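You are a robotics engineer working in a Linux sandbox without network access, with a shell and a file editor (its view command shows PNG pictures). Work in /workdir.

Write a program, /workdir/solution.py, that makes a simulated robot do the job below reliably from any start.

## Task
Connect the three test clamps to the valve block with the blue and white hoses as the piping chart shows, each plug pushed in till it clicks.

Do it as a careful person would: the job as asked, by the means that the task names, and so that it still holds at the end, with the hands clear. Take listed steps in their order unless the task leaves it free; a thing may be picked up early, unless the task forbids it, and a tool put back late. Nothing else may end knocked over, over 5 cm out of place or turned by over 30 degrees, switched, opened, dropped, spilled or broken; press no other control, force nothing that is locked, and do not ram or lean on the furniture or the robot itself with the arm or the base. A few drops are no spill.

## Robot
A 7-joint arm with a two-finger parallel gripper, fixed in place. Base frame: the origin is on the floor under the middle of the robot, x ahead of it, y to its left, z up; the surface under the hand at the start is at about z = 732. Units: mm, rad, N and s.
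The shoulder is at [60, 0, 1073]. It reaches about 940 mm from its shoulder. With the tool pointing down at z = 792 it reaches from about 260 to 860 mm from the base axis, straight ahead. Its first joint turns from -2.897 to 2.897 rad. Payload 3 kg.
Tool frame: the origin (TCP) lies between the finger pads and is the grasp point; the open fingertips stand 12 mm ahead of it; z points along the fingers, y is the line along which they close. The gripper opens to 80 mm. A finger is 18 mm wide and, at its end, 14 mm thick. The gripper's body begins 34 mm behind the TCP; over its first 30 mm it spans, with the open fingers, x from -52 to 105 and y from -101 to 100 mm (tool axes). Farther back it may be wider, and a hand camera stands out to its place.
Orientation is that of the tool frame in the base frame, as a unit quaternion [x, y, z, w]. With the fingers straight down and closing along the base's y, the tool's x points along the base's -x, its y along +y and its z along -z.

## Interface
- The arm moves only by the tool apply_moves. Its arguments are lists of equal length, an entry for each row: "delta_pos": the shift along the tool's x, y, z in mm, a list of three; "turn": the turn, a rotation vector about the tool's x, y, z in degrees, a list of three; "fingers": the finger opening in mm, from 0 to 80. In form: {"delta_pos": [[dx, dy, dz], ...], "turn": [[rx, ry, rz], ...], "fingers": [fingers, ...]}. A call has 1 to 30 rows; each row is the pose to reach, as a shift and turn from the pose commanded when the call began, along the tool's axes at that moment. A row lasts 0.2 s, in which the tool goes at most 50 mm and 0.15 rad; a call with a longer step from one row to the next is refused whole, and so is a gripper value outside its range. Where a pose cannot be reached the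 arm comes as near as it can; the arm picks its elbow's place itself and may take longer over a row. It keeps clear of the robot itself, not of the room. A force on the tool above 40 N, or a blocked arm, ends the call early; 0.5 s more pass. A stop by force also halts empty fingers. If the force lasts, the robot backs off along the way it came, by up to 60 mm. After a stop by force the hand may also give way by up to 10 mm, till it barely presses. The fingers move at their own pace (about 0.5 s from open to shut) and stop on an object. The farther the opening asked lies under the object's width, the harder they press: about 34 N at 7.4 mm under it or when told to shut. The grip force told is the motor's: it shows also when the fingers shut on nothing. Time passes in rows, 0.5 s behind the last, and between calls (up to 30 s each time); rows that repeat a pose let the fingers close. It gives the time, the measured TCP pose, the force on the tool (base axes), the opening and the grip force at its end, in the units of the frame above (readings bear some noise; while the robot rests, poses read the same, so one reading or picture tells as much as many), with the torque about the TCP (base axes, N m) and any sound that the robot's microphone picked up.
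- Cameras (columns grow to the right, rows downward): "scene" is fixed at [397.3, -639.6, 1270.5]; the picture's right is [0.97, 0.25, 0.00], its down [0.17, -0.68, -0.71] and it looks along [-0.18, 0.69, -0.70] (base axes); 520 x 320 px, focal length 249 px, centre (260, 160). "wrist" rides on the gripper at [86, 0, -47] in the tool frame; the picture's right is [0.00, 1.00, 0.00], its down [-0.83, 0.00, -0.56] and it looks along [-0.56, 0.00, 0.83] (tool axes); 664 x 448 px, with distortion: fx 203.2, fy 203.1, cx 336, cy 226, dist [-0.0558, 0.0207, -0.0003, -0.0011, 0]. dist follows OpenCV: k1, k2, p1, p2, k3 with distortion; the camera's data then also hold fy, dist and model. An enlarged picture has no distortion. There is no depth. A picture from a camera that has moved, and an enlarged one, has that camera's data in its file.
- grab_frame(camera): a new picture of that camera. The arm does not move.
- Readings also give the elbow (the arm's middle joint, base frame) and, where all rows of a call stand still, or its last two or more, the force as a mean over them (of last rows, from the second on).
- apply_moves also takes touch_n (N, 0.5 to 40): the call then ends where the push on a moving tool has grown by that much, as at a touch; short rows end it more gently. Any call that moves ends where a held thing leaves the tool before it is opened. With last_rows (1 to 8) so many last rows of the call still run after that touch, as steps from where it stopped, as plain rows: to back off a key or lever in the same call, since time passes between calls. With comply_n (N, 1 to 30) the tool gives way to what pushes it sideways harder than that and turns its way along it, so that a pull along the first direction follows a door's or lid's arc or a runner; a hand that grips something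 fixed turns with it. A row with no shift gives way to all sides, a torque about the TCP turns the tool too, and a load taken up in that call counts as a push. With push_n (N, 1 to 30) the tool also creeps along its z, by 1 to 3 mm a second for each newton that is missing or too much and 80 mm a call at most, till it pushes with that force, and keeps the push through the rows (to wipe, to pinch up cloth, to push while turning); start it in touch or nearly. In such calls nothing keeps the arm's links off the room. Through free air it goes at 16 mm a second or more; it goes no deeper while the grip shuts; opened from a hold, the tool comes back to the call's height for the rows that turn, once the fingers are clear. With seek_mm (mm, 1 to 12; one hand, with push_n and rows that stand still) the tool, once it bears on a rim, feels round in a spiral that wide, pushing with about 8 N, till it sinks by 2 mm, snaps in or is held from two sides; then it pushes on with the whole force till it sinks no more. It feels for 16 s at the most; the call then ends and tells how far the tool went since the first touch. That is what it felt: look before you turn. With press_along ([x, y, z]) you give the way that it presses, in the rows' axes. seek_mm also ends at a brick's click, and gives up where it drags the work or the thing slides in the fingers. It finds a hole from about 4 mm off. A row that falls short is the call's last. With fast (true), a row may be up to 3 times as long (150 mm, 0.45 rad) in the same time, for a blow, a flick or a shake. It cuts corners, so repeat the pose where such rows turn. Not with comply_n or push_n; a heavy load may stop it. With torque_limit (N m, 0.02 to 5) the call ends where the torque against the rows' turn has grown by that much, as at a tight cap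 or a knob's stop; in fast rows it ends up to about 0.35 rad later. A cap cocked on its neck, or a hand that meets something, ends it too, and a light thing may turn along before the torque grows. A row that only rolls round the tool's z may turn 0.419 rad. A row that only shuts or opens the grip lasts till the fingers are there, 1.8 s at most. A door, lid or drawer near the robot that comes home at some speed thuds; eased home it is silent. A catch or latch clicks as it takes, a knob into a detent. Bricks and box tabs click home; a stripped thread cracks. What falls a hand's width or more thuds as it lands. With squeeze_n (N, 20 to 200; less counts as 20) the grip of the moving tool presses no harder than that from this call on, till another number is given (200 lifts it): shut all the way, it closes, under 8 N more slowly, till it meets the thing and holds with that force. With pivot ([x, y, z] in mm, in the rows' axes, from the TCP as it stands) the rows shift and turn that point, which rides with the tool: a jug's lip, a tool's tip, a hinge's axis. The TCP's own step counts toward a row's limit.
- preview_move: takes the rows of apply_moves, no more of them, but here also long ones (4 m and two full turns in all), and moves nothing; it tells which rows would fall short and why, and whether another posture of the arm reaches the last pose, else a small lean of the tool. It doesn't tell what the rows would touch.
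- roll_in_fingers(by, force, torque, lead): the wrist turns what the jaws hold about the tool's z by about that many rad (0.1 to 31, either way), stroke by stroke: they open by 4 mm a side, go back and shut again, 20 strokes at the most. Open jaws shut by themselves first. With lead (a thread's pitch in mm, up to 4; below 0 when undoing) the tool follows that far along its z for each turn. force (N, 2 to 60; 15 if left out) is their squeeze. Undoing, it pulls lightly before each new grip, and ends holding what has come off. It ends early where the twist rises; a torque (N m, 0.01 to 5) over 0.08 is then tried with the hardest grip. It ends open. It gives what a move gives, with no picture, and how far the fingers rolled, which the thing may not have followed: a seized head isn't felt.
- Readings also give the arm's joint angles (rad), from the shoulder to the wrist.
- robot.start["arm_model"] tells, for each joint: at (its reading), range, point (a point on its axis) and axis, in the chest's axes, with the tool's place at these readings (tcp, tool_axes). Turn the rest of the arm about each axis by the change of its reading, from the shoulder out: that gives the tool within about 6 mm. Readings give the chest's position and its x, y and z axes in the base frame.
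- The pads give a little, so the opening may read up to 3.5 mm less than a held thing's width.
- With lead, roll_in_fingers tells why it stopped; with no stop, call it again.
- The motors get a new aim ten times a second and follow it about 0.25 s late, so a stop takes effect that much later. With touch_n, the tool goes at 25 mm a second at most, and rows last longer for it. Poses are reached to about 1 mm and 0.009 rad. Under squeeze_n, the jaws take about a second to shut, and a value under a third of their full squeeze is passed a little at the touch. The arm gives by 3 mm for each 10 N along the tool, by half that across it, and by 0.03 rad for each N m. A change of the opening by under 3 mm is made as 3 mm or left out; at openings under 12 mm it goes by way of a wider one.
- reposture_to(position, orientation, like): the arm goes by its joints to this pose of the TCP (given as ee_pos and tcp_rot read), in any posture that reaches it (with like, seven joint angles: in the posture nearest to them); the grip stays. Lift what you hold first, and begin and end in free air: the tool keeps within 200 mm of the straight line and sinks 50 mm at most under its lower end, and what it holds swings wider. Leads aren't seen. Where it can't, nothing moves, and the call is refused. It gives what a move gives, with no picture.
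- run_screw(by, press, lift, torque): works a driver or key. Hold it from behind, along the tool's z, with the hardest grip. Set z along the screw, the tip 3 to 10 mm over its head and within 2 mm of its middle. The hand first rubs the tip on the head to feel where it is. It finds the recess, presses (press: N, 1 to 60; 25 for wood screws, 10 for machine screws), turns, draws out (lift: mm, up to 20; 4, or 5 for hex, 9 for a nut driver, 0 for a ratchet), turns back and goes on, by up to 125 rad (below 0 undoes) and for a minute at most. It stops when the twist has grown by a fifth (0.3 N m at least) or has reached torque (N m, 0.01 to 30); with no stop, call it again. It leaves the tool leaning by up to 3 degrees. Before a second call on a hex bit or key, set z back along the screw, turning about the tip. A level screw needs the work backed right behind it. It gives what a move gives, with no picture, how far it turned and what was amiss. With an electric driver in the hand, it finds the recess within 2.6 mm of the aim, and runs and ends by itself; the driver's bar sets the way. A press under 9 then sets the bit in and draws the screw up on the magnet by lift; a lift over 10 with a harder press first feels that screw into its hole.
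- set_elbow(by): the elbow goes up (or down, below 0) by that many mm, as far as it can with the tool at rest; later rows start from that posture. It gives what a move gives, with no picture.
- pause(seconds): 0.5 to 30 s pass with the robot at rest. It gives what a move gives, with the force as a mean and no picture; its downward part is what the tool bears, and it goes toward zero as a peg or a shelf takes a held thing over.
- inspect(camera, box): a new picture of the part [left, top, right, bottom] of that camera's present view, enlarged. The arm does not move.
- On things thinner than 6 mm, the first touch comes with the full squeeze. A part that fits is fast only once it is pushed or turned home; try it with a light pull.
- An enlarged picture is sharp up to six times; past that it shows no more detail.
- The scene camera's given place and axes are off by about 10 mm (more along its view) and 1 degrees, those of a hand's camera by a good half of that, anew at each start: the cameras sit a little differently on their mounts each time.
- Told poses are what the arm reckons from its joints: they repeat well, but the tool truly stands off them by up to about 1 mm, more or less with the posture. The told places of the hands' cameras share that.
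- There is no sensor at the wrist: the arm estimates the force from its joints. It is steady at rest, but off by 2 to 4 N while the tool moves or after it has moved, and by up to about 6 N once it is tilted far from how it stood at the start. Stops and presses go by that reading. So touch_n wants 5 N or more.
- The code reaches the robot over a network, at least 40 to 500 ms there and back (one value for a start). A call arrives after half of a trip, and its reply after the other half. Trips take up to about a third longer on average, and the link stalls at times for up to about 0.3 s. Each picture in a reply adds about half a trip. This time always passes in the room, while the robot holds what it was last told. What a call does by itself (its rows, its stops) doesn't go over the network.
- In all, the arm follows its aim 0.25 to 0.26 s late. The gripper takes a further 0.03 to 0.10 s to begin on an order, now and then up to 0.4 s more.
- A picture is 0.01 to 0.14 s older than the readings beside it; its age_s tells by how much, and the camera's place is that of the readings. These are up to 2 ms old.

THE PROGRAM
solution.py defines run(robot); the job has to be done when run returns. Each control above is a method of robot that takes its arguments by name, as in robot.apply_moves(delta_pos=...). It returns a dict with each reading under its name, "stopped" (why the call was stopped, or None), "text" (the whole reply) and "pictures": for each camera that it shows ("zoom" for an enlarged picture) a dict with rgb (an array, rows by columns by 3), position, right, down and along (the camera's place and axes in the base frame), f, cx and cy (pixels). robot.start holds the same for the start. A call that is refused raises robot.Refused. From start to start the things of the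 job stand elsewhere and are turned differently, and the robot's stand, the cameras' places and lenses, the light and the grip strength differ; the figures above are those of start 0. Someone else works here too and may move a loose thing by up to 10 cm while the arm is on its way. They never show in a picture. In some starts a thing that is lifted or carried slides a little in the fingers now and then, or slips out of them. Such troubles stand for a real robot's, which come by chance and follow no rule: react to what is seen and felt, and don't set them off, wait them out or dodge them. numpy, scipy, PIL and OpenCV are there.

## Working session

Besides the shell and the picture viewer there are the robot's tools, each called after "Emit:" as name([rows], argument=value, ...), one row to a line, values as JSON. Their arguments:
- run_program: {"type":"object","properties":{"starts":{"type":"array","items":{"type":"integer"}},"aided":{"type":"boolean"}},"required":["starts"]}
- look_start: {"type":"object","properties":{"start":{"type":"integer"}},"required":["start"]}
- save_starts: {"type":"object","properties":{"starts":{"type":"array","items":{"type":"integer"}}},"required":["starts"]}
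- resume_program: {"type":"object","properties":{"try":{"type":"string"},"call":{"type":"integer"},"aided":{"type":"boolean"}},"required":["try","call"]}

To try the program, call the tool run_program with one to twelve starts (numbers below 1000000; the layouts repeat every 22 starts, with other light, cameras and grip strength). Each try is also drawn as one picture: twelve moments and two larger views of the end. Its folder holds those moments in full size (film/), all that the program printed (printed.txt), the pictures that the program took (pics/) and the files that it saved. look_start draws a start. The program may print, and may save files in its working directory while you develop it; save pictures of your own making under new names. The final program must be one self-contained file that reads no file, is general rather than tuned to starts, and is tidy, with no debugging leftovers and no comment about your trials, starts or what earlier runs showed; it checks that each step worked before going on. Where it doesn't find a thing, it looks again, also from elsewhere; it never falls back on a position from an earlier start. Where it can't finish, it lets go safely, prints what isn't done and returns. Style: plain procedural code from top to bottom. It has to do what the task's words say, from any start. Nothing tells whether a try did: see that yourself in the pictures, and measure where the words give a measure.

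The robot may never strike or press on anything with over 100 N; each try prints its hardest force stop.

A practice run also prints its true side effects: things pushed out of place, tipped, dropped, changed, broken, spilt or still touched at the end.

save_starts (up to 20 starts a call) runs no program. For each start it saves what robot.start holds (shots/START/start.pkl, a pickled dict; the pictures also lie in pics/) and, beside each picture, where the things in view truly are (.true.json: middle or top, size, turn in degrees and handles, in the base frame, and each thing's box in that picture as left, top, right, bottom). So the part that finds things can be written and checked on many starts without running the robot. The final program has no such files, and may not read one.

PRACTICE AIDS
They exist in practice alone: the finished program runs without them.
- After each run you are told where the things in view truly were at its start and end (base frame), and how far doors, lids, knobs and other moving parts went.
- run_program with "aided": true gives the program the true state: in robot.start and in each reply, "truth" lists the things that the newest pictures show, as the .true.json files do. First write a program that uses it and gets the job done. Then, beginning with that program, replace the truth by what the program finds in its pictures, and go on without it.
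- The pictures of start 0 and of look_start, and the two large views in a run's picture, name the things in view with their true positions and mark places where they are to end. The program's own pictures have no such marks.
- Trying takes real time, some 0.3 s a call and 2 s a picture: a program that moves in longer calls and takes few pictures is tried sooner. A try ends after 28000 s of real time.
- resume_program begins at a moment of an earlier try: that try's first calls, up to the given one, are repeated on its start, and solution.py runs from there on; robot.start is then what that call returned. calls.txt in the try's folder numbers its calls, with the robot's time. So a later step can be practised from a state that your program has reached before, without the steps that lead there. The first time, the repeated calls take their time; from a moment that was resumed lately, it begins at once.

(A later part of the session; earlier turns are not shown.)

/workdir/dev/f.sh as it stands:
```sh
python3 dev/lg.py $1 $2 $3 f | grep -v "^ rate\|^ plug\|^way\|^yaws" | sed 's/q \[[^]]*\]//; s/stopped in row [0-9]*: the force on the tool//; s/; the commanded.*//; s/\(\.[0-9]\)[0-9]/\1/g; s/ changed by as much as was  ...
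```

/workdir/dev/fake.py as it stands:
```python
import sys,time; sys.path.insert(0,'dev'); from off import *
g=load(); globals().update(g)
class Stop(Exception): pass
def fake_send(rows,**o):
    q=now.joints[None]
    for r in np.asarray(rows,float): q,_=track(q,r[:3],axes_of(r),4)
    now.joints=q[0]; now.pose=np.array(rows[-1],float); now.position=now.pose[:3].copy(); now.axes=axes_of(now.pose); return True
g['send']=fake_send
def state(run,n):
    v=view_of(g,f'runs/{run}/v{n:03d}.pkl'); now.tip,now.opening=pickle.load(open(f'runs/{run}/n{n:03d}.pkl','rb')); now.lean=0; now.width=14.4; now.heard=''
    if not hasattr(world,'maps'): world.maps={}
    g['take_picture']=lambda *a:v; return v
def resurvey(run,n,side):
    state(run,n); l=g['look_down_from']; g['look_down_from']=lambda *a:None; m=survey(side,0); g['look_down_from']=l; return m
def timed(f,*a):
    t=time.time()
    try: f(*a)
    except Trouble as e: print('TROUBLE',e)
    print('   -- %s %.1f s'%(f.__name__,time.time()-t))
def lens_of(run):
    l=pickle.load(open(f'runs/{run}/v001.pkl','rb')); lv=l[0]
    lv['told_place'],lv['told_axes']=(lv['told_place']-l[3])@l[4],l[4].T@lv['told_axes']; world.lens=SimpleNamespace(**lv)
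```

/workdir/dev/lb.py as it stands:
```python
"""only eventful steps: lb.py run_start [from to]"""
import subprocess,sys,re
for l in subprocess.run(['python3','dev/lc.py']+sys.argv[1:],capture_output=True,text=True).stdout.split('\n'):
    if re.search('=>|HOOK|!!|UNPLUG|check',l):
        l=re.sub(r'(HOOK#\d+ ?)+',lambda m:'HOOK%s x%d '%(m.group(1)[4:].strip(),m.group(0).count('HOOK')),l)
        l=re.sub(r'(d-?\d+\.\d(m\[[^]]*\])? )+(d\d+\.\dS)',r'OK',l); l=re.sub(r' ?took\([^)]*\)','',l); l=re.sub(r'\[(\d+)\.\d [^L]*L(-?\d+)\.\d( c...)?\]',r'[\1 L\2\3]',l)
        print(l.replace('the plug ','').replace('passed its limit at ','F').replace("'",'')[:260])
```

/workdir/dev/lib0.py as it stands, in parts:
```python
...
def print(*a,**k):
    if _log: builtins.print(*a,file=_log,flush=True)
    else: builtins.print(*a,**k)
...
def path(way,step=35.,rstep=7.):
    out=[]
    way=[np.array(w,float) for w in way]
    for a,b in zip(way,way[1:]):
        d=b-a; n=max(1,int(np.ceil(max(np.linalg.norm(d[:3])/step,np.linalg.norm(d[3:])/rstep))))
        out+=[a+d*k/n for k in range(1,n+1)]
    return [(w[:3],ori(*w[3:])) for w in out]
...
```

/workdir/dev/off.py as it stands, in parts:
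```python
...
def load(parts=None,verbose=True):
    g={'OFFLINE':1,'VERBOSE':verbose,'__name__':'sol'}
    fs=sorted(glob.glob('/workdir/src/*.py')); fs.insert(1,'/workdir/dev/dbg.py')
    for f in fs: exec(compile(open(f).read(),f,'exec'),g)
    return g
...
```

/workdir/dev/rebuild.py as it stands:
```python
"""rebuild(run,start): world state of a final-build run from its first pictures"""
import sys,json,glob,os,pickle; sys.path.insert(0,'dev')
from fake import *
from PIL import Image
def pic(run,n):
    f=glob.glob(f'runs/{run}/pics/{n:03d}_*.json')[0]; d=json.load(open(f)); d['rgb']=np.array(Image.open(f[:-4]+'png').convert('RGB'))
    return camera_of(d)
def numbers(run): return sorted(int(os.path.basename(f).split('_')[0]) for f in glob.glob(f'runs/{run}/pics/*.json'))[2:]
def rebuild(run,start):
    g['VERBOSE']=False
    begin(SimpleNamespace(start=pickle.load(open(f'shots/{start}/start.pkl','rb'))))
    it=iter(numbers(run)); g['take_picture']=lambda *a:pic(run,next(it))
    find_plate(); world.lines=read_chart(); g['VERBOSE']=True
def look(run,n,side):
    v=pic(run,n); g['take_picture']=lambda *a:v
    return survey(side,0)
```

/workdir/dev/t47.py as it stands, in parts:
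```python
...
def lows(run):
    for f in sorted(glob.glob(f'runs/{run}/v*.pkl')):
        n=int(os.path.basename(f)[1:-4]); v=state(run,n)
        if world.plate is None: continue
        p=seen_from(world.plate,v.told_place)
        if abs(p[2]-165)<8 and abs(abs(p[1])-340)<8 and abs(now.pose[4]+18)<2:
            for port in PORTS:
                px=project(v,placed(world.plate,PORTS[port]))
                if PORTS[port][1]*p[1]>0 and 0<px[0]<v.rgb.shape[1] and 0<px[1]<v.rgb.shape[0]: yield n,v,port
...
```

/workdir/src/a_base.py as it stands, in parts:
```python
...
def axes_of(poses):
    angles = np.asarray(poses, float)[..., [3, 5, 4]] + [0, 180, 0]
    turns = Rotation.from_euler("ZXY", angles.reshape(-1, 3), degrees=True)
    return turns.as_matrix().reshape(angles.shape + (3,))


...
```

View /workdir/v/a.png

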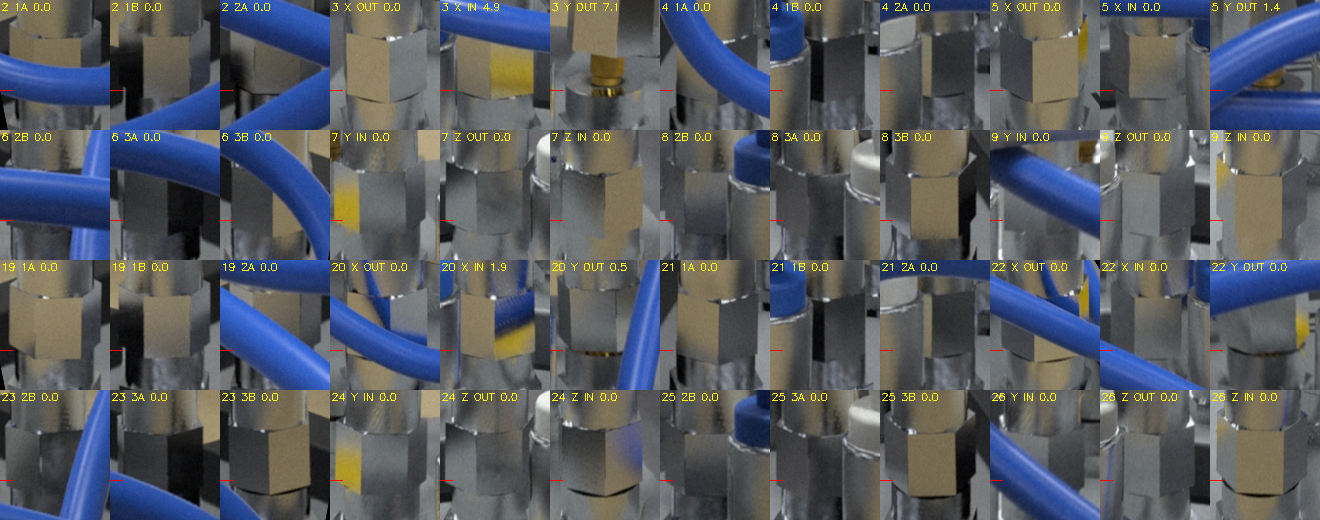

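```bash
cd /workdir; sed -i 's/if world.plate is None: continue/if getattr(world,"plate",None) is None: continue/' dev/t47.py; sed -n '618,800p' runs/055_start1103/log.txt | grep -v '^way\|  rate' | sed 's/ q \[[^]]*\]//' | cut -c1-200; cat > dev/vs.py <<'EOF'
"""vs.py out cols scale run n n n: montage of dev pictures"""
import sys,pickle,cv2,numpy as np
out,cols,sc,run=sys.argv[1],int(sys.argv[2]),float(sys.argv[3]),sys.argv[4]; ims=[]
for n in sys.argv[5:]:
    if not n.isdigit(): run=n; continue
    im=pickle.load(open(f'runs/{run}/v{int(n):03d}.pkl','rb'))[0]['rgb'][...,::-1]; c=np.zeros((448,664,3),np.uint8); c[:im.shape[0],:im.shape[1]]=im[:448,:664]
    c=cv2.resize(c,None,fx=sc,fy=sc,interpolation=cv2.INTER_CUBIC); cv2.putText(c,n,(3,16),0,.6,(0,0,255),2); ims.append(c)
while len(ims)%cols: ims.append(ims[0]*0)
cv2.imwrite(out,np.vstack([np.hstack(ims[k:k+cols]) for k in range(0,len(ims),cols)]))
EOF
python3 dev/vs.py v/a.png 2 1.2 055_start1106 53 58 64 70
```

```text
===== X IN 2B white X IN
send 24 t 638.0 to [ 292.87  594.07 1127.89 -134.73   19.09    0.  ] err [-0.47  2.73 -3.49] F [ 0.7  -2.1  -0.68] w 29.4  
picture 61
doubts []
send 11 t 641.1 to [ 273.07  613.79 1140.15 -134.73    9.33    0.  ] err [-0.37  2.31 -3.85] F [ 0.62 -1.53 -0.74] w 29.4  
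picture 62
doubts []
yaws [[180.0, 5.5, 5.8], [195.0, 3.5, 8.0], [210.0, 3.6, 8.5], [165.0, 3.5, 9.0], [230.0, 3.5, 12.0], [245.0, 3.3, 13.5], [315.0, 3.5, 23.2], [300.0, 3.9, 23.5], [330.0, 3.3, 26.9], [285.0, 3.5, 28.7]
unplug X IN 230.0
send 23 t 646.9 to [318.06 316.36 864.69 -84.73 -43.     0.  ] err [ 0.24 -0.86  0.11] F [-0.38  1.64 -1.48] w 29.4  
send 8 t 650.4 to [313.37 367.29 809.83 -84.73 -43.     0.  ] err [ 0.13 -1.99  0.47] F [-0.2 -0.8  1.7] w 29.4  
send 3 t 651.8 to [313.37 367.29 809.83 -84.73 -43.     0.  ] err [-0.27 -1.79  0.47] F [ 0.24 -1.28  1.85] w 14.3  
picture 63
heard pop
send 10 t 654.5 to [313.37 367.29 839.83 -84.73 -43.     0.  ] err [ 0.03 -1.49 -0.53] F [-0.6  0.9 -1.8] w 14.3  pop
send 29 t 666.2 to [ 313.37  367.29 1120.33  -84.73  -43.      0.  ] err [-0.67  2.31 -0.63] F [-0.2  1.3 -1.9] w 14.3  
picture 64
held 40.5 0.0 -12.3 (-8.3) lean -2.1 clear 0.86 width 14.3
yaws [[195.0, 10.3, 2.0], [180.0, 10.5, 2.5], [165.0, 7.2, 4.0], [210.0, 5.6, 8.3], [240.0, 6.9, 10.4], [225.0, 5.6, 11.4], [255.0, 7.6, 14.8], [300.0, 6.9, 18.5], [315.0, 5.6, 18.6], [285.0, 7.6, 21.
first 240.0 trail 80.0 X IN
send 15 t 671.0 to [ 147.89  602.3  1140.33  -74.73  -42.85    0.  ] err [-0.69  2.4  -3.93] F [ 0.5   0.33 -1.47] w 14.3  
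send 17 t 675.0 to [315.34 365.53 920.33 285.27 -42.85   0.  ] err [-0.74 -0.73 -0.33] F [-0.4  1.1 -1.9] w 14.3  
picture 65
held 40.7 0.1 -10.5 (-10.5) lean 2.1 clear 0.85 width 14.3
send 9 t 677.5 to [315.54 365.36 831.01 285.27 -43.15   0.  ] err [-0.74 -1.66 -0.01] F [ 1.06  0.14 -0.48] w 14.3  
send 4 t 678.8 to [315.54 365.36 817.01 285.27 -43.15   0.  ] err [-0.44 -1.36  7.49] F [-0.4  1.1  0.1] w 14.3 stopped in row 4: the force on the tool changed by as much as was asked; the commanded p
depth 0.7
seek 689.3 [0. 0. 0.] [0.17 0.15 6.33] : [4.712, -0.873] | the tool went since the first touch: [4.6, 0.4, -13.0] | chest position: [-0.0, -0.2, 1073.1] | chest axes: [[1.0, 0.0, 0.0001], [0.0, 1.0, 0
depth 13.8 moved [2.03 3.76]
send 1 t 690.1 to [319.7  364.4  811.5  -74.75 -41.72   1.04] err [0.1 0.1 0. ] F [ 0.7  -0.48 -0.39] w 14.0  
send 7 t 693.2 to [319.7  364.4  870.33 -74.75 -41.72   1.04] err [ 0.3   0.7  -0.43] F [ 0.   0.1 -2.5] w 14.0  
picture 66
held 37.6 0.1 -1.5 (-10.5) lean 7.2 clear 0.80 width 14.0
send 10 t 695.9 to [314.23 370.16 827.72 285.27 -45.5    0.  ] err [-0.23  0.44 -0.72] F [ 0.62  0.29 -1.37] w 13.8  
send 1 t 696.7 to [314.23 370.16 824.22 285.27 -45.5    0.  ] err [ 0.07  0.34 -0.42] F [ 0.7  1.1 -0.6] w 13.8  
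send 4 t 698.0 to [300.16 355.95 824.22 285.27 -45.5    0.  ] err [ 0.24  0.95 -0.62] F [ 1.   1.5 -0.7] w 13.8  
send 7 t 700.3 to [329.72 385.79 824.22 285.27 -45.5    0.  ] err [ 0.58 -0.29 -1.12] F [ 0.2 -1.4 -1.6] w 13.8  
send 5 t 701.8 to [314.23 370.16 827.72 285.27 -45.5    0.  ] err [ 0.17  0.44 -0.32] F [-0.25  1.87 -1.31] w 13.8  
send 4 t 703.1 to [314.23 370.16 813.72 285.27 -45.5    0.  ] err [-0.03  1.54  7.58] F [-0.1  0.2 -0.3] w 13.8 stopped in row 4: the force on the tool changed by as much as was asked; the commanded p
depth 0.4
seek 712.5 [0. 0. 0.] [-0.97  0.69  6.99] : [4.712, -0.873] | the tool went since the first touch: [-1.4, -1.3, -2.1] | chest position: [-0.0, -0.0, 1073.1] | chest axes: [[1.0, 0.0, 0.0], [0.0, 1.0, 
depth 2.4 moved [-0.37 -1.18]
send 1 t 713.3 to [313.   370.2  819.3  -74.95 -45.94   0.73] err [ 0.1 -0.3  0.1] F [2.26 2.35 0.18] w 14.0  
send 7 t 716.1 to [313.   370.2  870.33 -74.95 -45.94   0.73] err [-0.9  -0.8  -1.23] F [-0.4  0.2 -1.8] w 14.0  
picture 67
held 37.3 -0.6 -6.0 (-4.0) lean 6.4 clear 0.80 width 14.0
send 14 t 719.7 to [313.8  368.91 827.38 285.27 -45.5    0.  ] err [-1.   -0.31 -0.48] F [ 0.77 -0.64 -1.31] w 14.0  
send 1 t 720.6 to [313.8  368.91 823.88 285.27 -45.5    0.  ] err [-0.3  -0.61 -0.48] F [-0.4  0.5 -0.8] w 14.0  
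send 4 t 722.0 to [328.   354.84 823.88 285.27 -45.5    0.  ] err [-0.5  -0.34 -0.68] F [ 0.1  1.1 -1.9] w 14.0  
send 7 t 724.2 to [298.17 384.4  823.88 285.27 -45.5    0.  ] err [-1.07 -1.1  -0.98] F [ 1.8 -0.8 -2.4] w 14.0  
send 5 t 725.8 to [313.8  368.91 827.38 285.27 -45.5    0.  ] err [-0.9  -0.71 -0.88] F [-0.77  1.76 -1.42] w 14.0  
send 4 t 727.0 to [313.8  368.91 813.38 285.27 -45.5    0.  ] err [-0.7  -0.81  8.12] F [0.  1.  0.1] w 14.0 stopped in row 3: the force on the tool changed by as much as was asked; the commanded pose
depth -0.1
seek 741.1 [0. 0. 0.] [-0.08  0.56  7.09] : [4.712, -0.873] | the tool went since the first touch: [1.5, -4.5, -6.3] | chest position: [-0.0, -0.1, 1073.1] | chest axes: [[1.0, 0.0, 0.0], [0.0, 1.0, 0
depth 9.9 moved [4.4  0.88]
send 4 t 742.5 to [315.8  364.9  805.88 -74.73 -45.5    0.  ] err [0.   0.6  5.52] F [-1.35  0.61 14.87] w 13.8  
depth 9.9 [-1. -1. 16.] rock 0 torque 0.14027036663374848
send 3 t 743.7 to [315.63 364.57 802.88 -74.73 -45.5    0.  ] err [0.47 0.93 7.72] F [-2.09 -0.04 21.9 ] w 13.8  
depth 10.7 [-1. -2. 23.] rock 0 torque 0.08064178471749933
send 3 t 744.8 to [315.26 364.06 802.2  -74.73 -45.5    0.  ] err [0.84 1.44 8.3 ] F [-2.56 -0.2  23.  ] w 13.8  
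send 2 t 745.9 to [314.57 366.57 802.58 -74.73 -41.5    0.  ] err [ 1.43 -1.07  7.12] F [-1.4 -3.3 20.4] w 14.0  
send 4 t 747.2 to [315.26 364.06 802.2  -74.73 -45.5    0.  ] err [0.84 0.64 6.6 ] F [-1.34  0.37 18.75] w 14.0  
send 3 t 748.4 to [315.26 364.06 802.2  -74.73 -45.5    0.  ] err [0.84 0.64 6.6 ] F [-1.58 -0.06 19.09] w 14.0  
depth 12.5 [-1. -2. 21.] rock 4 torque 0.1394107719634201
send 3 t 749.6 to [315.03 363.54 800.41 -74.73 -45.5    0.  ] err [1.07 1.16 8.29] F [-0.26 -0.91 21.57] w 14.0  
heard snap
send 2 t 750.5 to [314.34 366.05 800.79 -74.73 -41.5    0.  ] err [ 1.46 -0.65  5.81] F [ 1.5 -2.9 15.2] w 13.8  snap
depth 15.1 [ 2. -5. 17.] at rock 4 snap
send 1 t 751.3 to [314.34 366.05 801.63 -74.73 -41.5    0.  ] err [ 1.46 -0.65  4.87] F [ 1.5 -2.5 14.9] w 13.8  
send 1 t 752.0 to [315.8  365.4  806.5  -74.73 -41.5    0.  ] err [ 0.1 -0.1  0.1] F [ 0.3 -0.2  1.3] w 13.8  
send 3 t 753.4 to [315.8  365.4  806.5  -74.73 -41.5    0.  ] err [0.  0.  0.6] F [0.4  0.96 2.1 ] w 28.9  
send 22 t 762.1 to [328.78 317.76 985.33 -74.73 -41.5    0.  ] err [ 0.82 -0.66 -0.33] F [-0.2  0.5 -2. ] w 28.9  
===== X IN 2B white X IN
send 21 t 767.0 to [ 292.87  594.07 1127.89 -134.73   19.09    0.  ] err [ 1.03 -0.27  0.11] F [-0.03 -2.66 -0.34] w 28.9  
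picture 68
  plug white [ -4.36 235.38   8.  ] yaw 99 score 2.9 len 390 False inf
doubts [1.2]
spot [ 40.  350.   16.3] 0.0326
no way miss 0.2336846557253563 []
aside [  0.5  203.76  16.  ] 278.73113634817025 -0.0 16.88551025390625 to [ 40. 350.  20.] False
send 23 t 773.3 to [282.14 500.75 761.33 -36.     0.     0.  ] err [ 0.16 -0.05  0.87] F [-0.1 -1.6  1.3] w 39.0  
send 4 t 774.9 to [282.14 500.75 736.33 -36.     0.     0.  ] err [0.26 0.05 1.37] F [-0.9 -2.3  2.7] w 39.0  
send 3 t 776.2 to [282.14 500.75 736.33 -36.     0.     0.  ] err [ 0.26 -0.15  1.27] F [-1.12 -2.31  2.83] w 14.3  
send 11 t 783.4 to [206.04 631.74 760.33 292.59   0.     0.  ] err [ 21.96 -32.94  11.37] F [ 3.6 -7.5 -1.4] w 14.3 stopped in row 8: the force on the tool changed by as much as was asked; the command
send 5 t 785.4 to [235.25 585.67 740.33 -61.49  -2.81  -0.21] err [-1.95  0.93  1.27] F [ 1.  -1.6  0.3] w 14.3  
send 3 t 786.8 to [235.25 585.67 740.33 -61.49  -2.81  -0.21] err [-1.85  0.83  1.47] F [ 0.74 -1.47  0.46] w 54.3  
send 2 t 787.7 to [235.25 585.67 800.33 -61.49  -2.81  -0.21] err [-1.55  1.03  0.77] F [ 2.4 -3.3 -1. ] w 54.3  
heard pop, thud
send 17 t 789.1 to [ 273.07  613.79 1140.15 -134.73    9.33    0.  ] err [ -36.77  -34.49 -279.35] F [-2.3 -1.6  0.5] w 54.3 stopped in row 4: the force on the tool passed its limit at 59 N (the readi
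TROUBLE the hand was held up on its way
send 3 t 791.3 to [236.3  579.3  860.8  -70.56  -6.85  -0.64] err [ 3.3 -1.9 -2.6] F [ 0.71 -0.28  0.11] w 54.3  
send 4 t 793.1 to [237.21 577.66 885.73 -70.56  -6.85  -0.64] err [ 2.59 -0.36 -2.73] F [ 0.  -0.4 -0.6] w 54.3  
send 17 t 797.1 to [ 406.53  464.62 1044.63 -134.73   22.      0.  ] err [-1.23  4.48  5.77] F [-0.96 -1.67  0.39] w 54.3  
picture 69
send 11 t 800.0 to [ 442.32  372.86 1044.63 -134.73   22.      0.  ] err [-2.82  3.94 10.07] F [-0.69 -0.65 -0.11] w 54.3  
picture 70
send 11 t 802.9 to [ 534.41  337.94 1044.63 -134.73   22.      0.  ] err [-3.41  2.16 13.47] F [-1.17 -1.44  0.49] w 54.3  
picture 71
check ['2B', '3A', '3B', 'X OUT', 'Z IN', 'Z OUT']
===== X OUT 2A blue 2A
send 17 t 807.0 to [ 292.87  594.07 1127.89 -134.73   19.09    0.  ] err [-0.67  9.73 -2.49] F [-0.44 -2.14  1.07] w 54.3  
picture 72
  plug white [ 39.36 301.98   8.  ] yaw 74 score 2.9 len 345 False inf
  plug blue [-46.41 218.97   8.  ] yaw 140 score 2.9 len 290 False inf
spot [ 70.  330.   16.3] 0.0791376
no way miss 0.23358083743222668 []
no way miss 0.21122874889191826 []
no way miss 0.0002112840826301551 [(-7, 33, np.float64(1.03)), (-7, 32, np.float64(1.03)), (-7, 32, np.float64(1.03)), (-7, 34, np.float64(1.03)), (-7, 33, np.float64(1.03))]
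no way miss 0.00017905837497084873 [(-5, 32, np.float64(1.03)), (-5, 32, np.float64(1.03)), (-5, 32, np.float64(1.03)), (-5, 33, np.float64(1.03)), (-5, 32, np.float64(1.03))]
no way miss 9.32153357457354e-05 [(-3, 27, np.float64(1.03)), (-3, 28, np.float64(1.03)), (-3, 28, np.float64(1.03)), (-3, 26, np.float64(1.03)), (-3, 27, np.float64(1.03))]
no way miss 9.32153357457354e-05 [(-4, 27, np.float64(1.03)), (-4, 28, np.float64(1.03)), (-4, 27, np.float64(1.03)), (-4, 26, np.float64(1.03)), (-4, 27, np.float64(1.03))]
no way miss 9.32153357457354e-05 [(-7, 26, np.float64(1.03)), (-7, 27, np.float64(1.03)), (-7, 27, np.float64(1.03)), (-7, 25, np.float64(1.03)), (-7, 27, np.float64(1.03))]
no way miss 0.0001475972641586441 [(-3, 24, np.float64(1.03)), (-3, 23, np.float64(1.03)), (-3, 23, np.float64(1.03)), (-3, 24, np.float64(1.03)), (-3, 24, np.float64(1.03))]
no way miss 0.00017905837497084873 [(-4, 31, np.float64(1.03)), (-4, 31, np.float64(1.03)), (-4, 31, np.float64(1.03)), (-4, 31, np.float64(1.03)), (-4, 31, np.float64(1.03))]
no way miss 0.0001475972641586441 [(-1, 23, np.float64(1.03)), (-1, 23, np.float64(1.03)), (-1, 23, np.float64(1.03)), (-1, 23, np.float64(1.03)), (-1, 23, np.float64(1.03))]
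send 11 t 813.0 to [ 273.07  613.79 1140.15 -134.73    9.33    0.  ] err [-0.57  9.81 -3.65] F [-0.78 -2.26 -0.03] w 54.3  
picture 73
  plug blue [-45.5  218.42   8.  ] yaw 139 score 2.9 len 295 False inf
  plug white [ 39.81 301.4    8.  ] yaw 74 score 2.9 len 355 False inf
doubts [0.01]
spot [ 70.  330.   16.3] 0.0791376
no way miss 0.25059645848082757 []
no way miss 0.2155778719570645 []
no way miss 0.0001009203682709481 [(-7, 32, np.float64(1.2)), (-7, 32, np.float64(1.2)), (-7, 32, np.float64(1.2)), (-7, 33, np.float64(1.2)), (-7, 32, np.float64(1.2))]
no way miss 0.0001009203682709481 [(-4, 32, np.float64(1.2)), (-4, 32, np.float64(1.2)), (-4, 31, np.float64(1.2)), (-4, 32, np.float64(1.2)), (-4, 32, np.float64(1.2))]
no way miss 3.2675924155734464e-05 [(-4, 27, np.float64(1.2)), (-4, 28, np.float64(1.2)), (-4, 27, np.float64(1.2)), (-4, 27, np.float64(1.2)), (-4, 28, np.float64(1.2))]
no way miss 3.4438147265992544e-05 [(-4, 28, np.float64(1.2)), (-4, 28, np.float64(1.2)), (-4, 28, np.float64(1.2)), (-4, 27, np.float64(1.2)), (-4, 28, np.float64(1.2))]
no way miss 8.792635970353447e-05 [(-3, 23, np.float64(1.2)), (-3, 23, np.float64(1.2)), (-3, 23, np.float64(1.2)), (-3, 24, np.float64(1.2)), (-3, 23, np.float64(1.2))]
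no way miss 3.2675924155734464e-05 [(-7, 27, np.float64(1.2)), (-7, 27, np.float64(1.2)), (-7, 27, np.float64(1.2)), (-7, 26, np.float64(1.2)), (-7, 27, np.float64(1.2))]
no way miss 0.0001009203682709481 [(-4, 31, np.float64(1.2)), (-4, 31, np.float64(1.2)), (-4, 31, np.float64(1.2)), (-4, 31, np.float64(1.2)), (-4, 31, np.float64(1.2))]
no way miss 8.792635970353447e-05 [(-1, 23, np.float64(1.2)), (-1, 23, np.float64(1.2)), (-1, 23, np.float64(1.2)), (-1, 23, np.float64(1.2)), (-1, 23, np.float64(1.2))]
yaws [[315.0, 5.7, 5.0], [225.0, 5.7, 5.4], [240.0, 3.9, 6.1], [300.0, 3.9, 7.1], [255.0, 3.5, 8.0], [330.0, 3.9, 8.1]]
unplug 2A 315.0
send 27 t 823.0 to [516.09 421.77 853.69   0.27 -43.     0.  ] err [ 0.81 -5.67  9.01] F [-0.37 -1.03  0.48] w 29.4  
send 8 t 826.6 to [464.94 421.53 798.83   0.27 -43.     0.  ] err [ 2.16 -6.83  9.27] F [ 0.8 -0.7  0. ] w 29.4  
send 3 t 828.0 to [464.94 421.53 798.83   0.27 -43.     0.  ] err [ 2.06 -3.93 10.37] F [ 2.63  7.06 -0.11] w 14.0  
picture 74
heard pop
send 10 t 830.6 to [464.94 421.53 828.83   0.27 -43.     0.  ] err [ 2.06 -6.43  8.47] F [ 0.  -2.6 -1.2] w 3.6  pop
send 30 t 842.9 to [ 464.94  421.53 1120.33    0.27  -43.      0.  ] err [-3.14  6.97  8.27] F [-0.6 -1.9 -1.4] w 3.6  
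picture 75
held 54.9 0.1 -14.8 (-8.3) lean -12.2 clear 0.90 width 3.6
TROUBLE the plug does not sit well in the fingers
send 1 t 844.8 to [ 464.94  421.53 1120.33    0.27  -43.      0.  ] err [-3.04  6.87  8.37] F [-0.56 -1.8  -1.36] w 3.6  
spot [120.  340.   16.3] 1.0096133
no way miss 0.02245686394680682 [(43, -28, np.float64(1.23))]
heard thud
send 3 t 846.7 to [ 464.94  421.53 1120.33    0.27  -43.      0.  ] err [-3.04  6.87  8.37] F [-0.56 -1.81 -0.97] w 28.6  thud
send 4 t 848.5 to [ 481.67  422.21 1138.9     0.27  -43.      0.  ] err [-3.77  7.99  8.2 ] F [-0.6 -2.4 -1.2] w 28.6  
===== X IN 2B white X IN
send 30 t 855.2 to [ 292.87  594.07 1127.89 -134.73   19.09    0.  ] err [-0.67  9.63 -2.49] F [-0.1 -1.3  1.2] w 28.6  
send 1 t 855.9 to [ 292.87  594.07 1127.89 -134.73   19.09    0.  ] err [-0.67  9.53 -2.39] F [-0.08 -1.31  1.17] w 28.6  
picture 76
  plug white [ 40.57 301.8    8.  ] yaw 73 score 2.9 len 395 False inf
```

View /workdir/v/a.png

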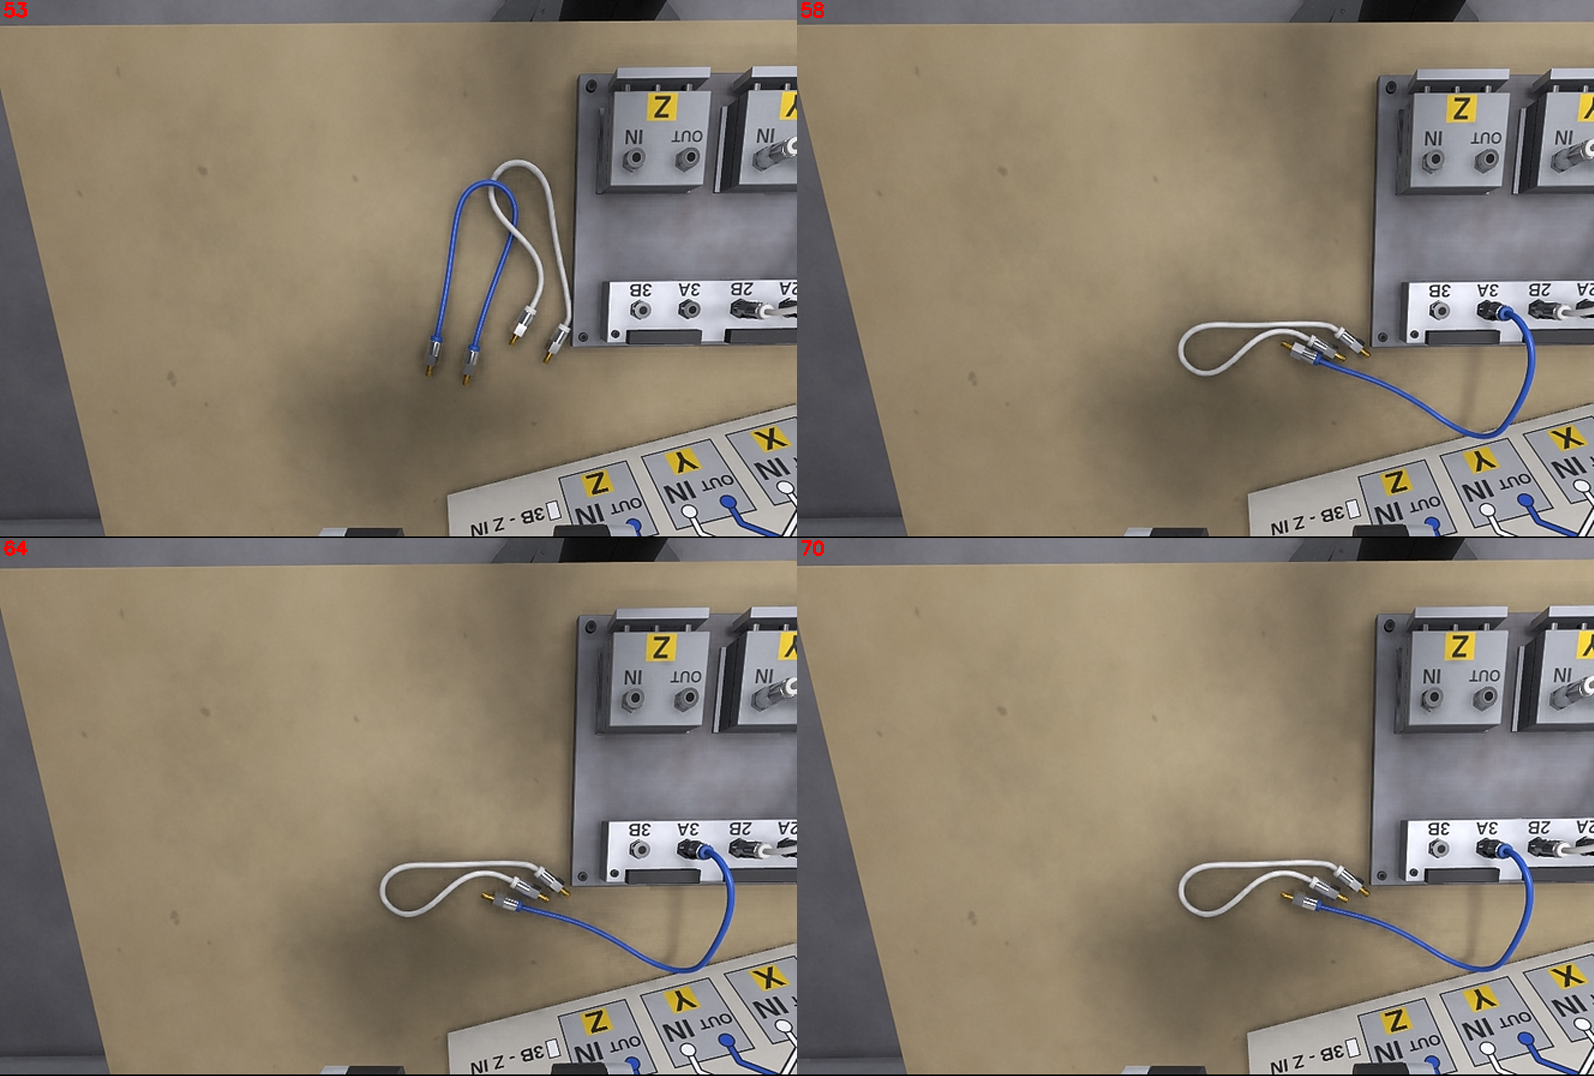

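```bash
cd /workdir; grep -h -o 'stopped in row.*' runs/055_start1103/log.txt | cut -c1-420 | sed 's/row [0-9]*/row N/; s/[0-9]* N/X N/' | sort | uniq -c | sort -rn | head -6; cat > dev/t49.py <<'EOF'
import sys; sys.path.insert(0,'dev')
from rebuild import *
for run in sorted(glob.glob('runs/055*')):
    E=[]
    for f in sorted(glob.glob(f'{run}/v*.pkl'))[:130]:
        v,w,pose,pos,axes,q=pickle.load(open(f,'rb'))
        E.append((np.linalg.norm(pos-pose[:3]),np.degrees(Rotation.from_matrix(axes.T@axes_of(pose)).magnitude())))
    E=np.array(E); print(run[-4:],'pos',np.percentile(E[:,0],[50,75,90,97,100]),'ang',np.percentile(E[:,1],[50,75,90,97,100]))
    if run[-4:] in ('1116','1105'): print(' '.join('%.1f/%.1f'%tuple(e) for e in E))
EOF
python3 dev/t49.py
```

```text
     18 stopped in rowX N: the force on the tool changed by as much as was asked; the commanded pose now lies on the row's line, as far along as the tool got 
      3 stopped in rowX N: it sank and bears again, or is held from two sides; the commanded pose is now the measured one
      1 stopped in rowX N: the force on the tool passed its limit at 59 N (the readings are from after the stop); the commanded pose is now the measured one pop, thud
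      1 stopped in rowX N: the force on the tool passed its limit at 50 N (the readings are from after the stop); the commanded pose is now the measured one 
      1 stopped in rowX N: it sank and bears again, or is held from two sides; the commanded pose is now the measured o
      1 stopped in rowX N: it sank and bears again, or is held from two sides; the commanded pose is now the measured 
1101 pos [1.36 1.91 2.36 3.05 4.5 ] ang [0.28 0.43 0.48 0.6  0.64]
1103 pos [ 1.33  1.72  4.46 11.03 14.06] ang [0.28 0.4  0.85 3.03 3.09]
1105 pos [0.88 1.42 2.05 3.   7.12] ang [0.24 0.33 0.53 0.76 1.73]
0.9/0.1 0.5/0.3 1.1/0.2 0.6/0.2 0.5/0.1 0.7/0.1 0.8/0.2 0.7/0.3 0.7/0.2 0.4/0.3 0.2/0.1 0.0/0.0 0.3/0.3 0.5/0.4 0.8/0.4 1.7/0.4 0.6/0.2 0.4/0.0 0.8/0.2 0.3/0.1 0.6/0.3 2.0/0.2 1.8/0.2 1.5/0.3 1.8/0.4 1.4/0.2 1.2/0.2 0.7/0.2 1.5/0.1 1.8/0.3 0.4/0.0 0.6/0.2 0.4/0.1 0.7/0.2 0.8/0.3 0.6/0.2 1.0/0.0 0.6/0.5 0.0/0.0 2.3/0.4 2.1/0.2 2.3/0.1 2.1/0.3 0.4/0.1 0.0/0.0 1.2/0.2 1.0/0.1 0.5/0.3 0.6/0.2 0.4/0.1 0.6/0.1 0.8/0.2 4.6/1.5 7.1/1.7 0.0/0.0 1.0/0.1 1.5/0.5 1.0/0.2 0.9/0.3 1.1/0.3 0.8/0.2 1.0/0.0 0.4/0.2 0.3/0.1 0.6/0.3 0.3/0.3 0.5/0.3 2.7/0.8 3.0/0.7 3.4/0.4 2.9/0.4 1.7/0.6 0.0/0.0 0.9/0.2 0.5/0.1 1.1/0.1 1.0/0.2 1.3/0.3 0.7/0.3 0.9/0.2 1.3/0.2 1.0/0.2 0.8/0.3 0.9/0.3 1.7/0.2 1.7/0.3 1.4/0.2 1.4/0.1 0.7/0.3 0.0/0.0 1.1/0.2 1.1/0.3 0.9/0.4 0.5/0.2 0.7/0.5 0.7/0.5 1.3/0.7 1.3/0.7 0.8/0.4 0.8/0.4 1.5/0.8 1.5/0.8 2.6/0.5 1.7/0.5 0.9/0.5
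1106 pos [1.25 1.73 2.06 2.57 2.88] ang [0.25 0.36 0.47 0.51 0.57]
1108 pos [0.87 1.25 2.07 3.38 3.77] ang [0.29 0.38 0.48 0.93 0.98]
1110 pos [1.23 1.62 2.09 2.69 3.13] ang [0.27 0.34 0.43 0.62 0.73]
1111 pos [1.08 1.87 2.36 2.74 3.08] ang [0.29 0.35 0.41 0.5  0.6 ]
1113 pos [ 1.22  1.82  2.82  3.18 11.85] ang [0.29 0.42 0.56 2.12 2.27]
1116 pos [1.12 1.65 1.95 2.6  3.23] ang [0.33 0.4  0.49 0.73 1.01]
0.3/0.4 0.9/0.2 0.4/0.2 0.2/0.2 0.8/0.1 0.4/0.2 0.7/0.2 1.1/0.2 0.7/0.3 1.6/0.3 0.2/0.1 2.0/0.4 0.6/0.2 0.9/0.2 1.1/0.1 0.8/0.3 1.4/0.3 0.7/0.1 0.5/0.3 1.6/0.4 2.0/0.5 0.0/0.0 0.8/0.2 0.6/0.4 1.0/0.2 1.3/0.7 1.7/0.3 1.4/0.1 2.0/0.4 1.4/0.5 2.4/0.4 1.5/0.3 0.0/0.0 1.1/0.3 0.6/0.3 0.6/0.4 0.9/0.5 1.7/0.5 1.6/0.5 2.2/0.4 1.8/0.4 1.9/0.3 1.9/0.5 0.5/0.5 0.3/0.4 0.7/0.4 1.0/0.3 1.5/0.3 1.1/0.2 1.1/0.4 2.2/0.9 2.7/0.7 3.2/0.7 3.1/0.7 1.3/1.0 0.0/0.0 1.3/0.4 1.1/0.2 1.4/0.2 0.8/0.1 1.3/0.3 1.9/0.4 1.5/0.2 1.9/0.2 1.6/0.3 0.0/0.0 0.7/0.4 1.0/0.3 0.6/0.2 0.4/0.5 0.6/0.4 0.6/0.4 0.8/0.4 0.8/0.4 1.9/0.2 1.9/0.2 1.8/0.4 1.8/0.4 1.4/0.2 1.3/0.2 1.4/0.3
1118 pos [1.17 1.6  2.22 3.47 4.01] ang [0.27 0.34 0.47 0.88 1.22]
1120 pos [1.03 1.43 1.83 2.68 4.12] ang [0.23 0.31 0.38 0.5  0.53]
1133 pos [1.19 1.85 2.26 2.73 3.57] ang [0.28 0.36 0.44 0.54 0.6 ]
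```

```bash
cd /workdir; for r in 1133 1105 1101 1108 1113 1120; do echo "## $r"; python3 dev/lb.py 055_start$r; done; echo; grep -B12 -A3 'held up on its way' runs/055_start1105/log.txt runs/055_start1113/log.txt -h | grep -v '^way\|  rate' | sed 's/ q \[[^]]*\]//' | cut -c1-170
```

```text
## 1133
#29 t291 X OUT 2A blue -: aside#29 !!thud@#29 #33[37 L0 c0.4] XOUT,y245,t85 #34[38 L-0] OK
#35 t374 X OUT 2A blue X OUT: => the fingers did not close on a plug
#38 t405 X OUT 2A blue X OUT: => the fingers did not close on a plug
#63 t753 Z OUT 3A blue 3A: aside#63 aside#64 aside#65 UNPLUG#66 !!pop@#67 #68[40 L-2] ZOUT,y205,t-90 #69[40 L-5] OK
#81 t1068 Z IN 3B white Z IN: #84[37 L-0] #85[39 L-2] OK check []
## 1105
#31 t359 X OUT 2A blue -: aside#31 #35[38 L0] XOUT,y250,t90 #36[40 L3] d1.2 d13.5m[2.34.5] #37[30 L-44 c0.3] #38[39 L9] => has shifted in the fingers
#39 t452 X OUT 2A blue -: #42[40 L-1] XOUT,y250,t90 #43[41 L2] d0.8 d14.2m[0.13.6] #44[39 L9] => has shifted in the fingers !!thud@#44
#45 t518 X OUT 2A blue -: !!left the tool@#47 => slipped out
#48 t545 X OUT 2A blue -: #51[39 L1] XOUT,y290,t90 #52[40 L3] OK HOOK#52 x1 
#58 t669 X IN 2B white -: !!left the tool@#61 => slipped out
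#68 t772 X IN 2B white X IN: => the hand was held up on its way
#90 t1069 Z IN 3B white 3B: #93[39 L0] #94[39 L1] OK check []
## 1101
#37 t405 X IN 2B white -: #41[40 L0] XIN,y245,t85 #42[42 L2] d1.1 d14.3m[-1.33.7] #43[38 L12] => has shifted in the fingers
#49 t549 X IN 2B white X IN: aside#49 => the fingers did not close on a hose
#50 t576 X IN 2B white X IN: aside#50 => the fingers did not close on a hose
#51 t608 X IN 2B white X IN: aside#51 aside#52 aside#53 UNPLUG#54 => in port X IN could not be gripped
#55 t762 X IN 2B white X IN: aside#55 aside#56 aside#57 UNPLUG#58 !!pop@#59 #60[42 L-2] XIN,y235,t80 #61[42 L-4] d0.7 d9.8m[3.12.3 ] d9.4 d10.8 d15.1 #62[36 L-3] d3.0 d7.8 d8.7 d10.8 d12.4 d13.9 #63[33 L1] OK
#86 t1341 Z IN 3B white Z IN: #89[38 L2] #90[39 L5] OK check []
## 1108
#39 t454 X IN 2B white -: #43[38 L1] XIN,y240,t85 #44[39 L2] d0.3 d13.1m[3.43.6] #45[37 L15] => has shifted in the fingers
#52 t622 X IN 2B white X IN: aside#52 => is not where it was seen
#55 t665 X IN 2B white X IN: aside#55 => is not where it was seen
#60 t711 X IN 2B white X IN: aside#60 => is not where it was seen
#86 t1060 Z IN 3B white Z IN: #89[38 L2] #90[39 L5] OK check []
## 1113
#23 t214 1B Y IN white 1B: => the fingers met something beside the plug
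#32 t351 X OUT 2A blue -: #35[39 L-4] XOUT,y290,t85 #36[41 L-0] OK HOOK#36 x2 SHRUG HOOK#36 x3 SHRUG HOOK#36 x3 SHRUG HOOK#36 x1 => the hand is caught in a hose
#37 t453 X OUT 2A blue X OUT: !!F41@#36 => the hand was held up on its way check [2A, 2B, 3A, 3B, X IN, Y OUT, Z IN, Z OUT]
#40 t474 1A Y OUT blue 1A: UNPLUG#41 !!pop@#42 #43[41 L-0] 1A,y300,t85 #44[41 L-0] OK
#72 t914 Z OUT 3A blue Z OUT: aside#72 aside#73 aside#74 UNPLUG#75 !!pop@#76 #77[38 L-0] ZOUT,y230,t-85 #78[38 L0] OK
#79 t1066 Z OUT 3A blue Z OUT: #82[38 L1] #83[40 L2] OK HOOK#83 x4 
#89 t1206 Z IN 3B white Z IN: #92[38 L0] #93[40 L-0] OK check []
## 1120
#17 t136 1B Y IN white -: aside#17 aside#18 => the fingers met something beside the plug
#22 t235 1B Y IN white -: aside#23 aside#25 !!left the tool@#25 => the hose could not be moved aside
#37 t434 X OUT 2A blue -: #41[37 L-1] XOUT,y250,t85 !!thud@#41 #42[39 L-0] OK
#67 t825 Z OUT 3A blue Z OUT: #70[25 L7] => was taken badly
#82 t991 Z IN 3B white Z IN: #85[38 L0] #86[40 L3] OK check []

send 2 t 765.0 to [ 335.64  190.    804.63 -114.65  -39.86    0.  ] err [-0.34 -2.7   7.27] F [-1.2 -4.6 20.5] w 14.5  
heard snap
send 4 t 766.5 to [ 333.73  185.84  803.43 -114.65  -46.5     0.  ] err [ 0.37 -0.54  3.57] F [ 5.2  3.5 12.1] w 14.5  snap
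depth 17.1 [ 3.  5. 13.] at rock -2.6352110243460465 snap
send 1 t 767.2 to [ 333.73  185.84  801.81 -114.65  -46.5     0.  ] err [ 0.57 -0.74  4.89] F [-0.1 -4.9 18.6] w 14.5  
send 1 t 768.0 to [ 334.3   185.1   806.7  -114.65  -46.5     0.  ] err [-0.1  0.   0. ] F [0.6 1.5 0.7] w 14.5  
send 3 t 769.4 to [ 334.3   185.1   806.7  -114.65  -46.5     0.  ] err [0.5 1.8 1.1] F [2.18 3.13 1.  ] w 28.6  
send 22 t 772.6 to [ 311.83  135.93  986.02 -114.65  -46.5     0.  ] err [   4.57    9.57 -138.32] F [ 3.2  0.6 -4.1] w 28.6  
===== X IN 2B white X IN
no way miss 2.4708298313126575 []
no way miss 0.24379638444915935 []
elbow 775.2 [ 1.   -0.1  -0.62  2.7   1.74  0.81 -2.02] [ -66.53 -117.86 -187.83] the force on the tool passed its limit at 48 N (the readings are from after the stop); t
TROUBLE the hand was held up on its way
send 3 t 777.5 to [ 428.8   251.9   937.6  -115.29  -56.6   -26.25] err [-0.3 -0.1 -0.4] F [ 2.45 -1.08 -2.88] w 28.6  
send 8 t 780.7 to [ 425.41  230.48  986.02 -115.29  -56.6   -26.25] err [-0.11  0.12 -0.32] F [ 2.5 -1.  -5. ] w 28.6  
===== X IN 2B white X IN
--
SHRUG -90.0
send 26 t 446.4 to [  93.11  509.42 1049.38  -24.85  -30.      0.  ] err [  0.99  -0.22 -24.18] F [ 3.2 -0.1 -6.9] w 29.4 stopped in row 10: the force on the tool changed
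send 3 t 448.8 to [  98.63  510.49 1010.96  -24.24  -89.34    0.39] err [-1.93  0.71  1.14] F [-1.57 -1.19 -0.96] w 29.4  
HOOKED [ 2.1   0.6  -6.6   0.07  0.27  0.5 ] [ 3.67  1.79 -5.64] [0.26 0.23 0.16] 50.789875426274186 -20.867124776559116
TROUBLE the hand is caught in a hose
send 3 t 451.1 to [  98.63  510.49 1010.96  -24.24  -89.34    0.39] err [-1.83  0.71  1.14] F [-1.75 -1.15 -0.73] w 29.4  
send 4 t 453.0 to [ 121.38  500.13 1011.44  -24.24  -89.34    0.39] err [-1.58  0.47  1.36] F [-1.  -0.2 -1.4] w 29.4  
===== X OUT 2A blue X OUT
heard pop, thud
send 30 t 455.2 to [ 155.43  640.35 1132.35 -134.73   15.81    0.  ] err [ -27.73 -112.75 -103.65] F [ 0.5  0.7 -1.9] w 29.4 stopped in row 8: the force on the tool passe
TROUBLE the hand was held up on its way
send 3 t 457.6 to [ 127.7   527.6  1028.7   -25.41  -68.78   -0.74] err [ 1.6 -0.8 -1.5] F [-0.09  0.24 -0.69] w 29.4  
send 4 t 459.4 to [ 148.79  517.7  1037.77  -25.41  -68.78   -0.74] err [ 1.81 -0.3  -1.47] F [-1.   0.  -0.1] w 29.4  
```

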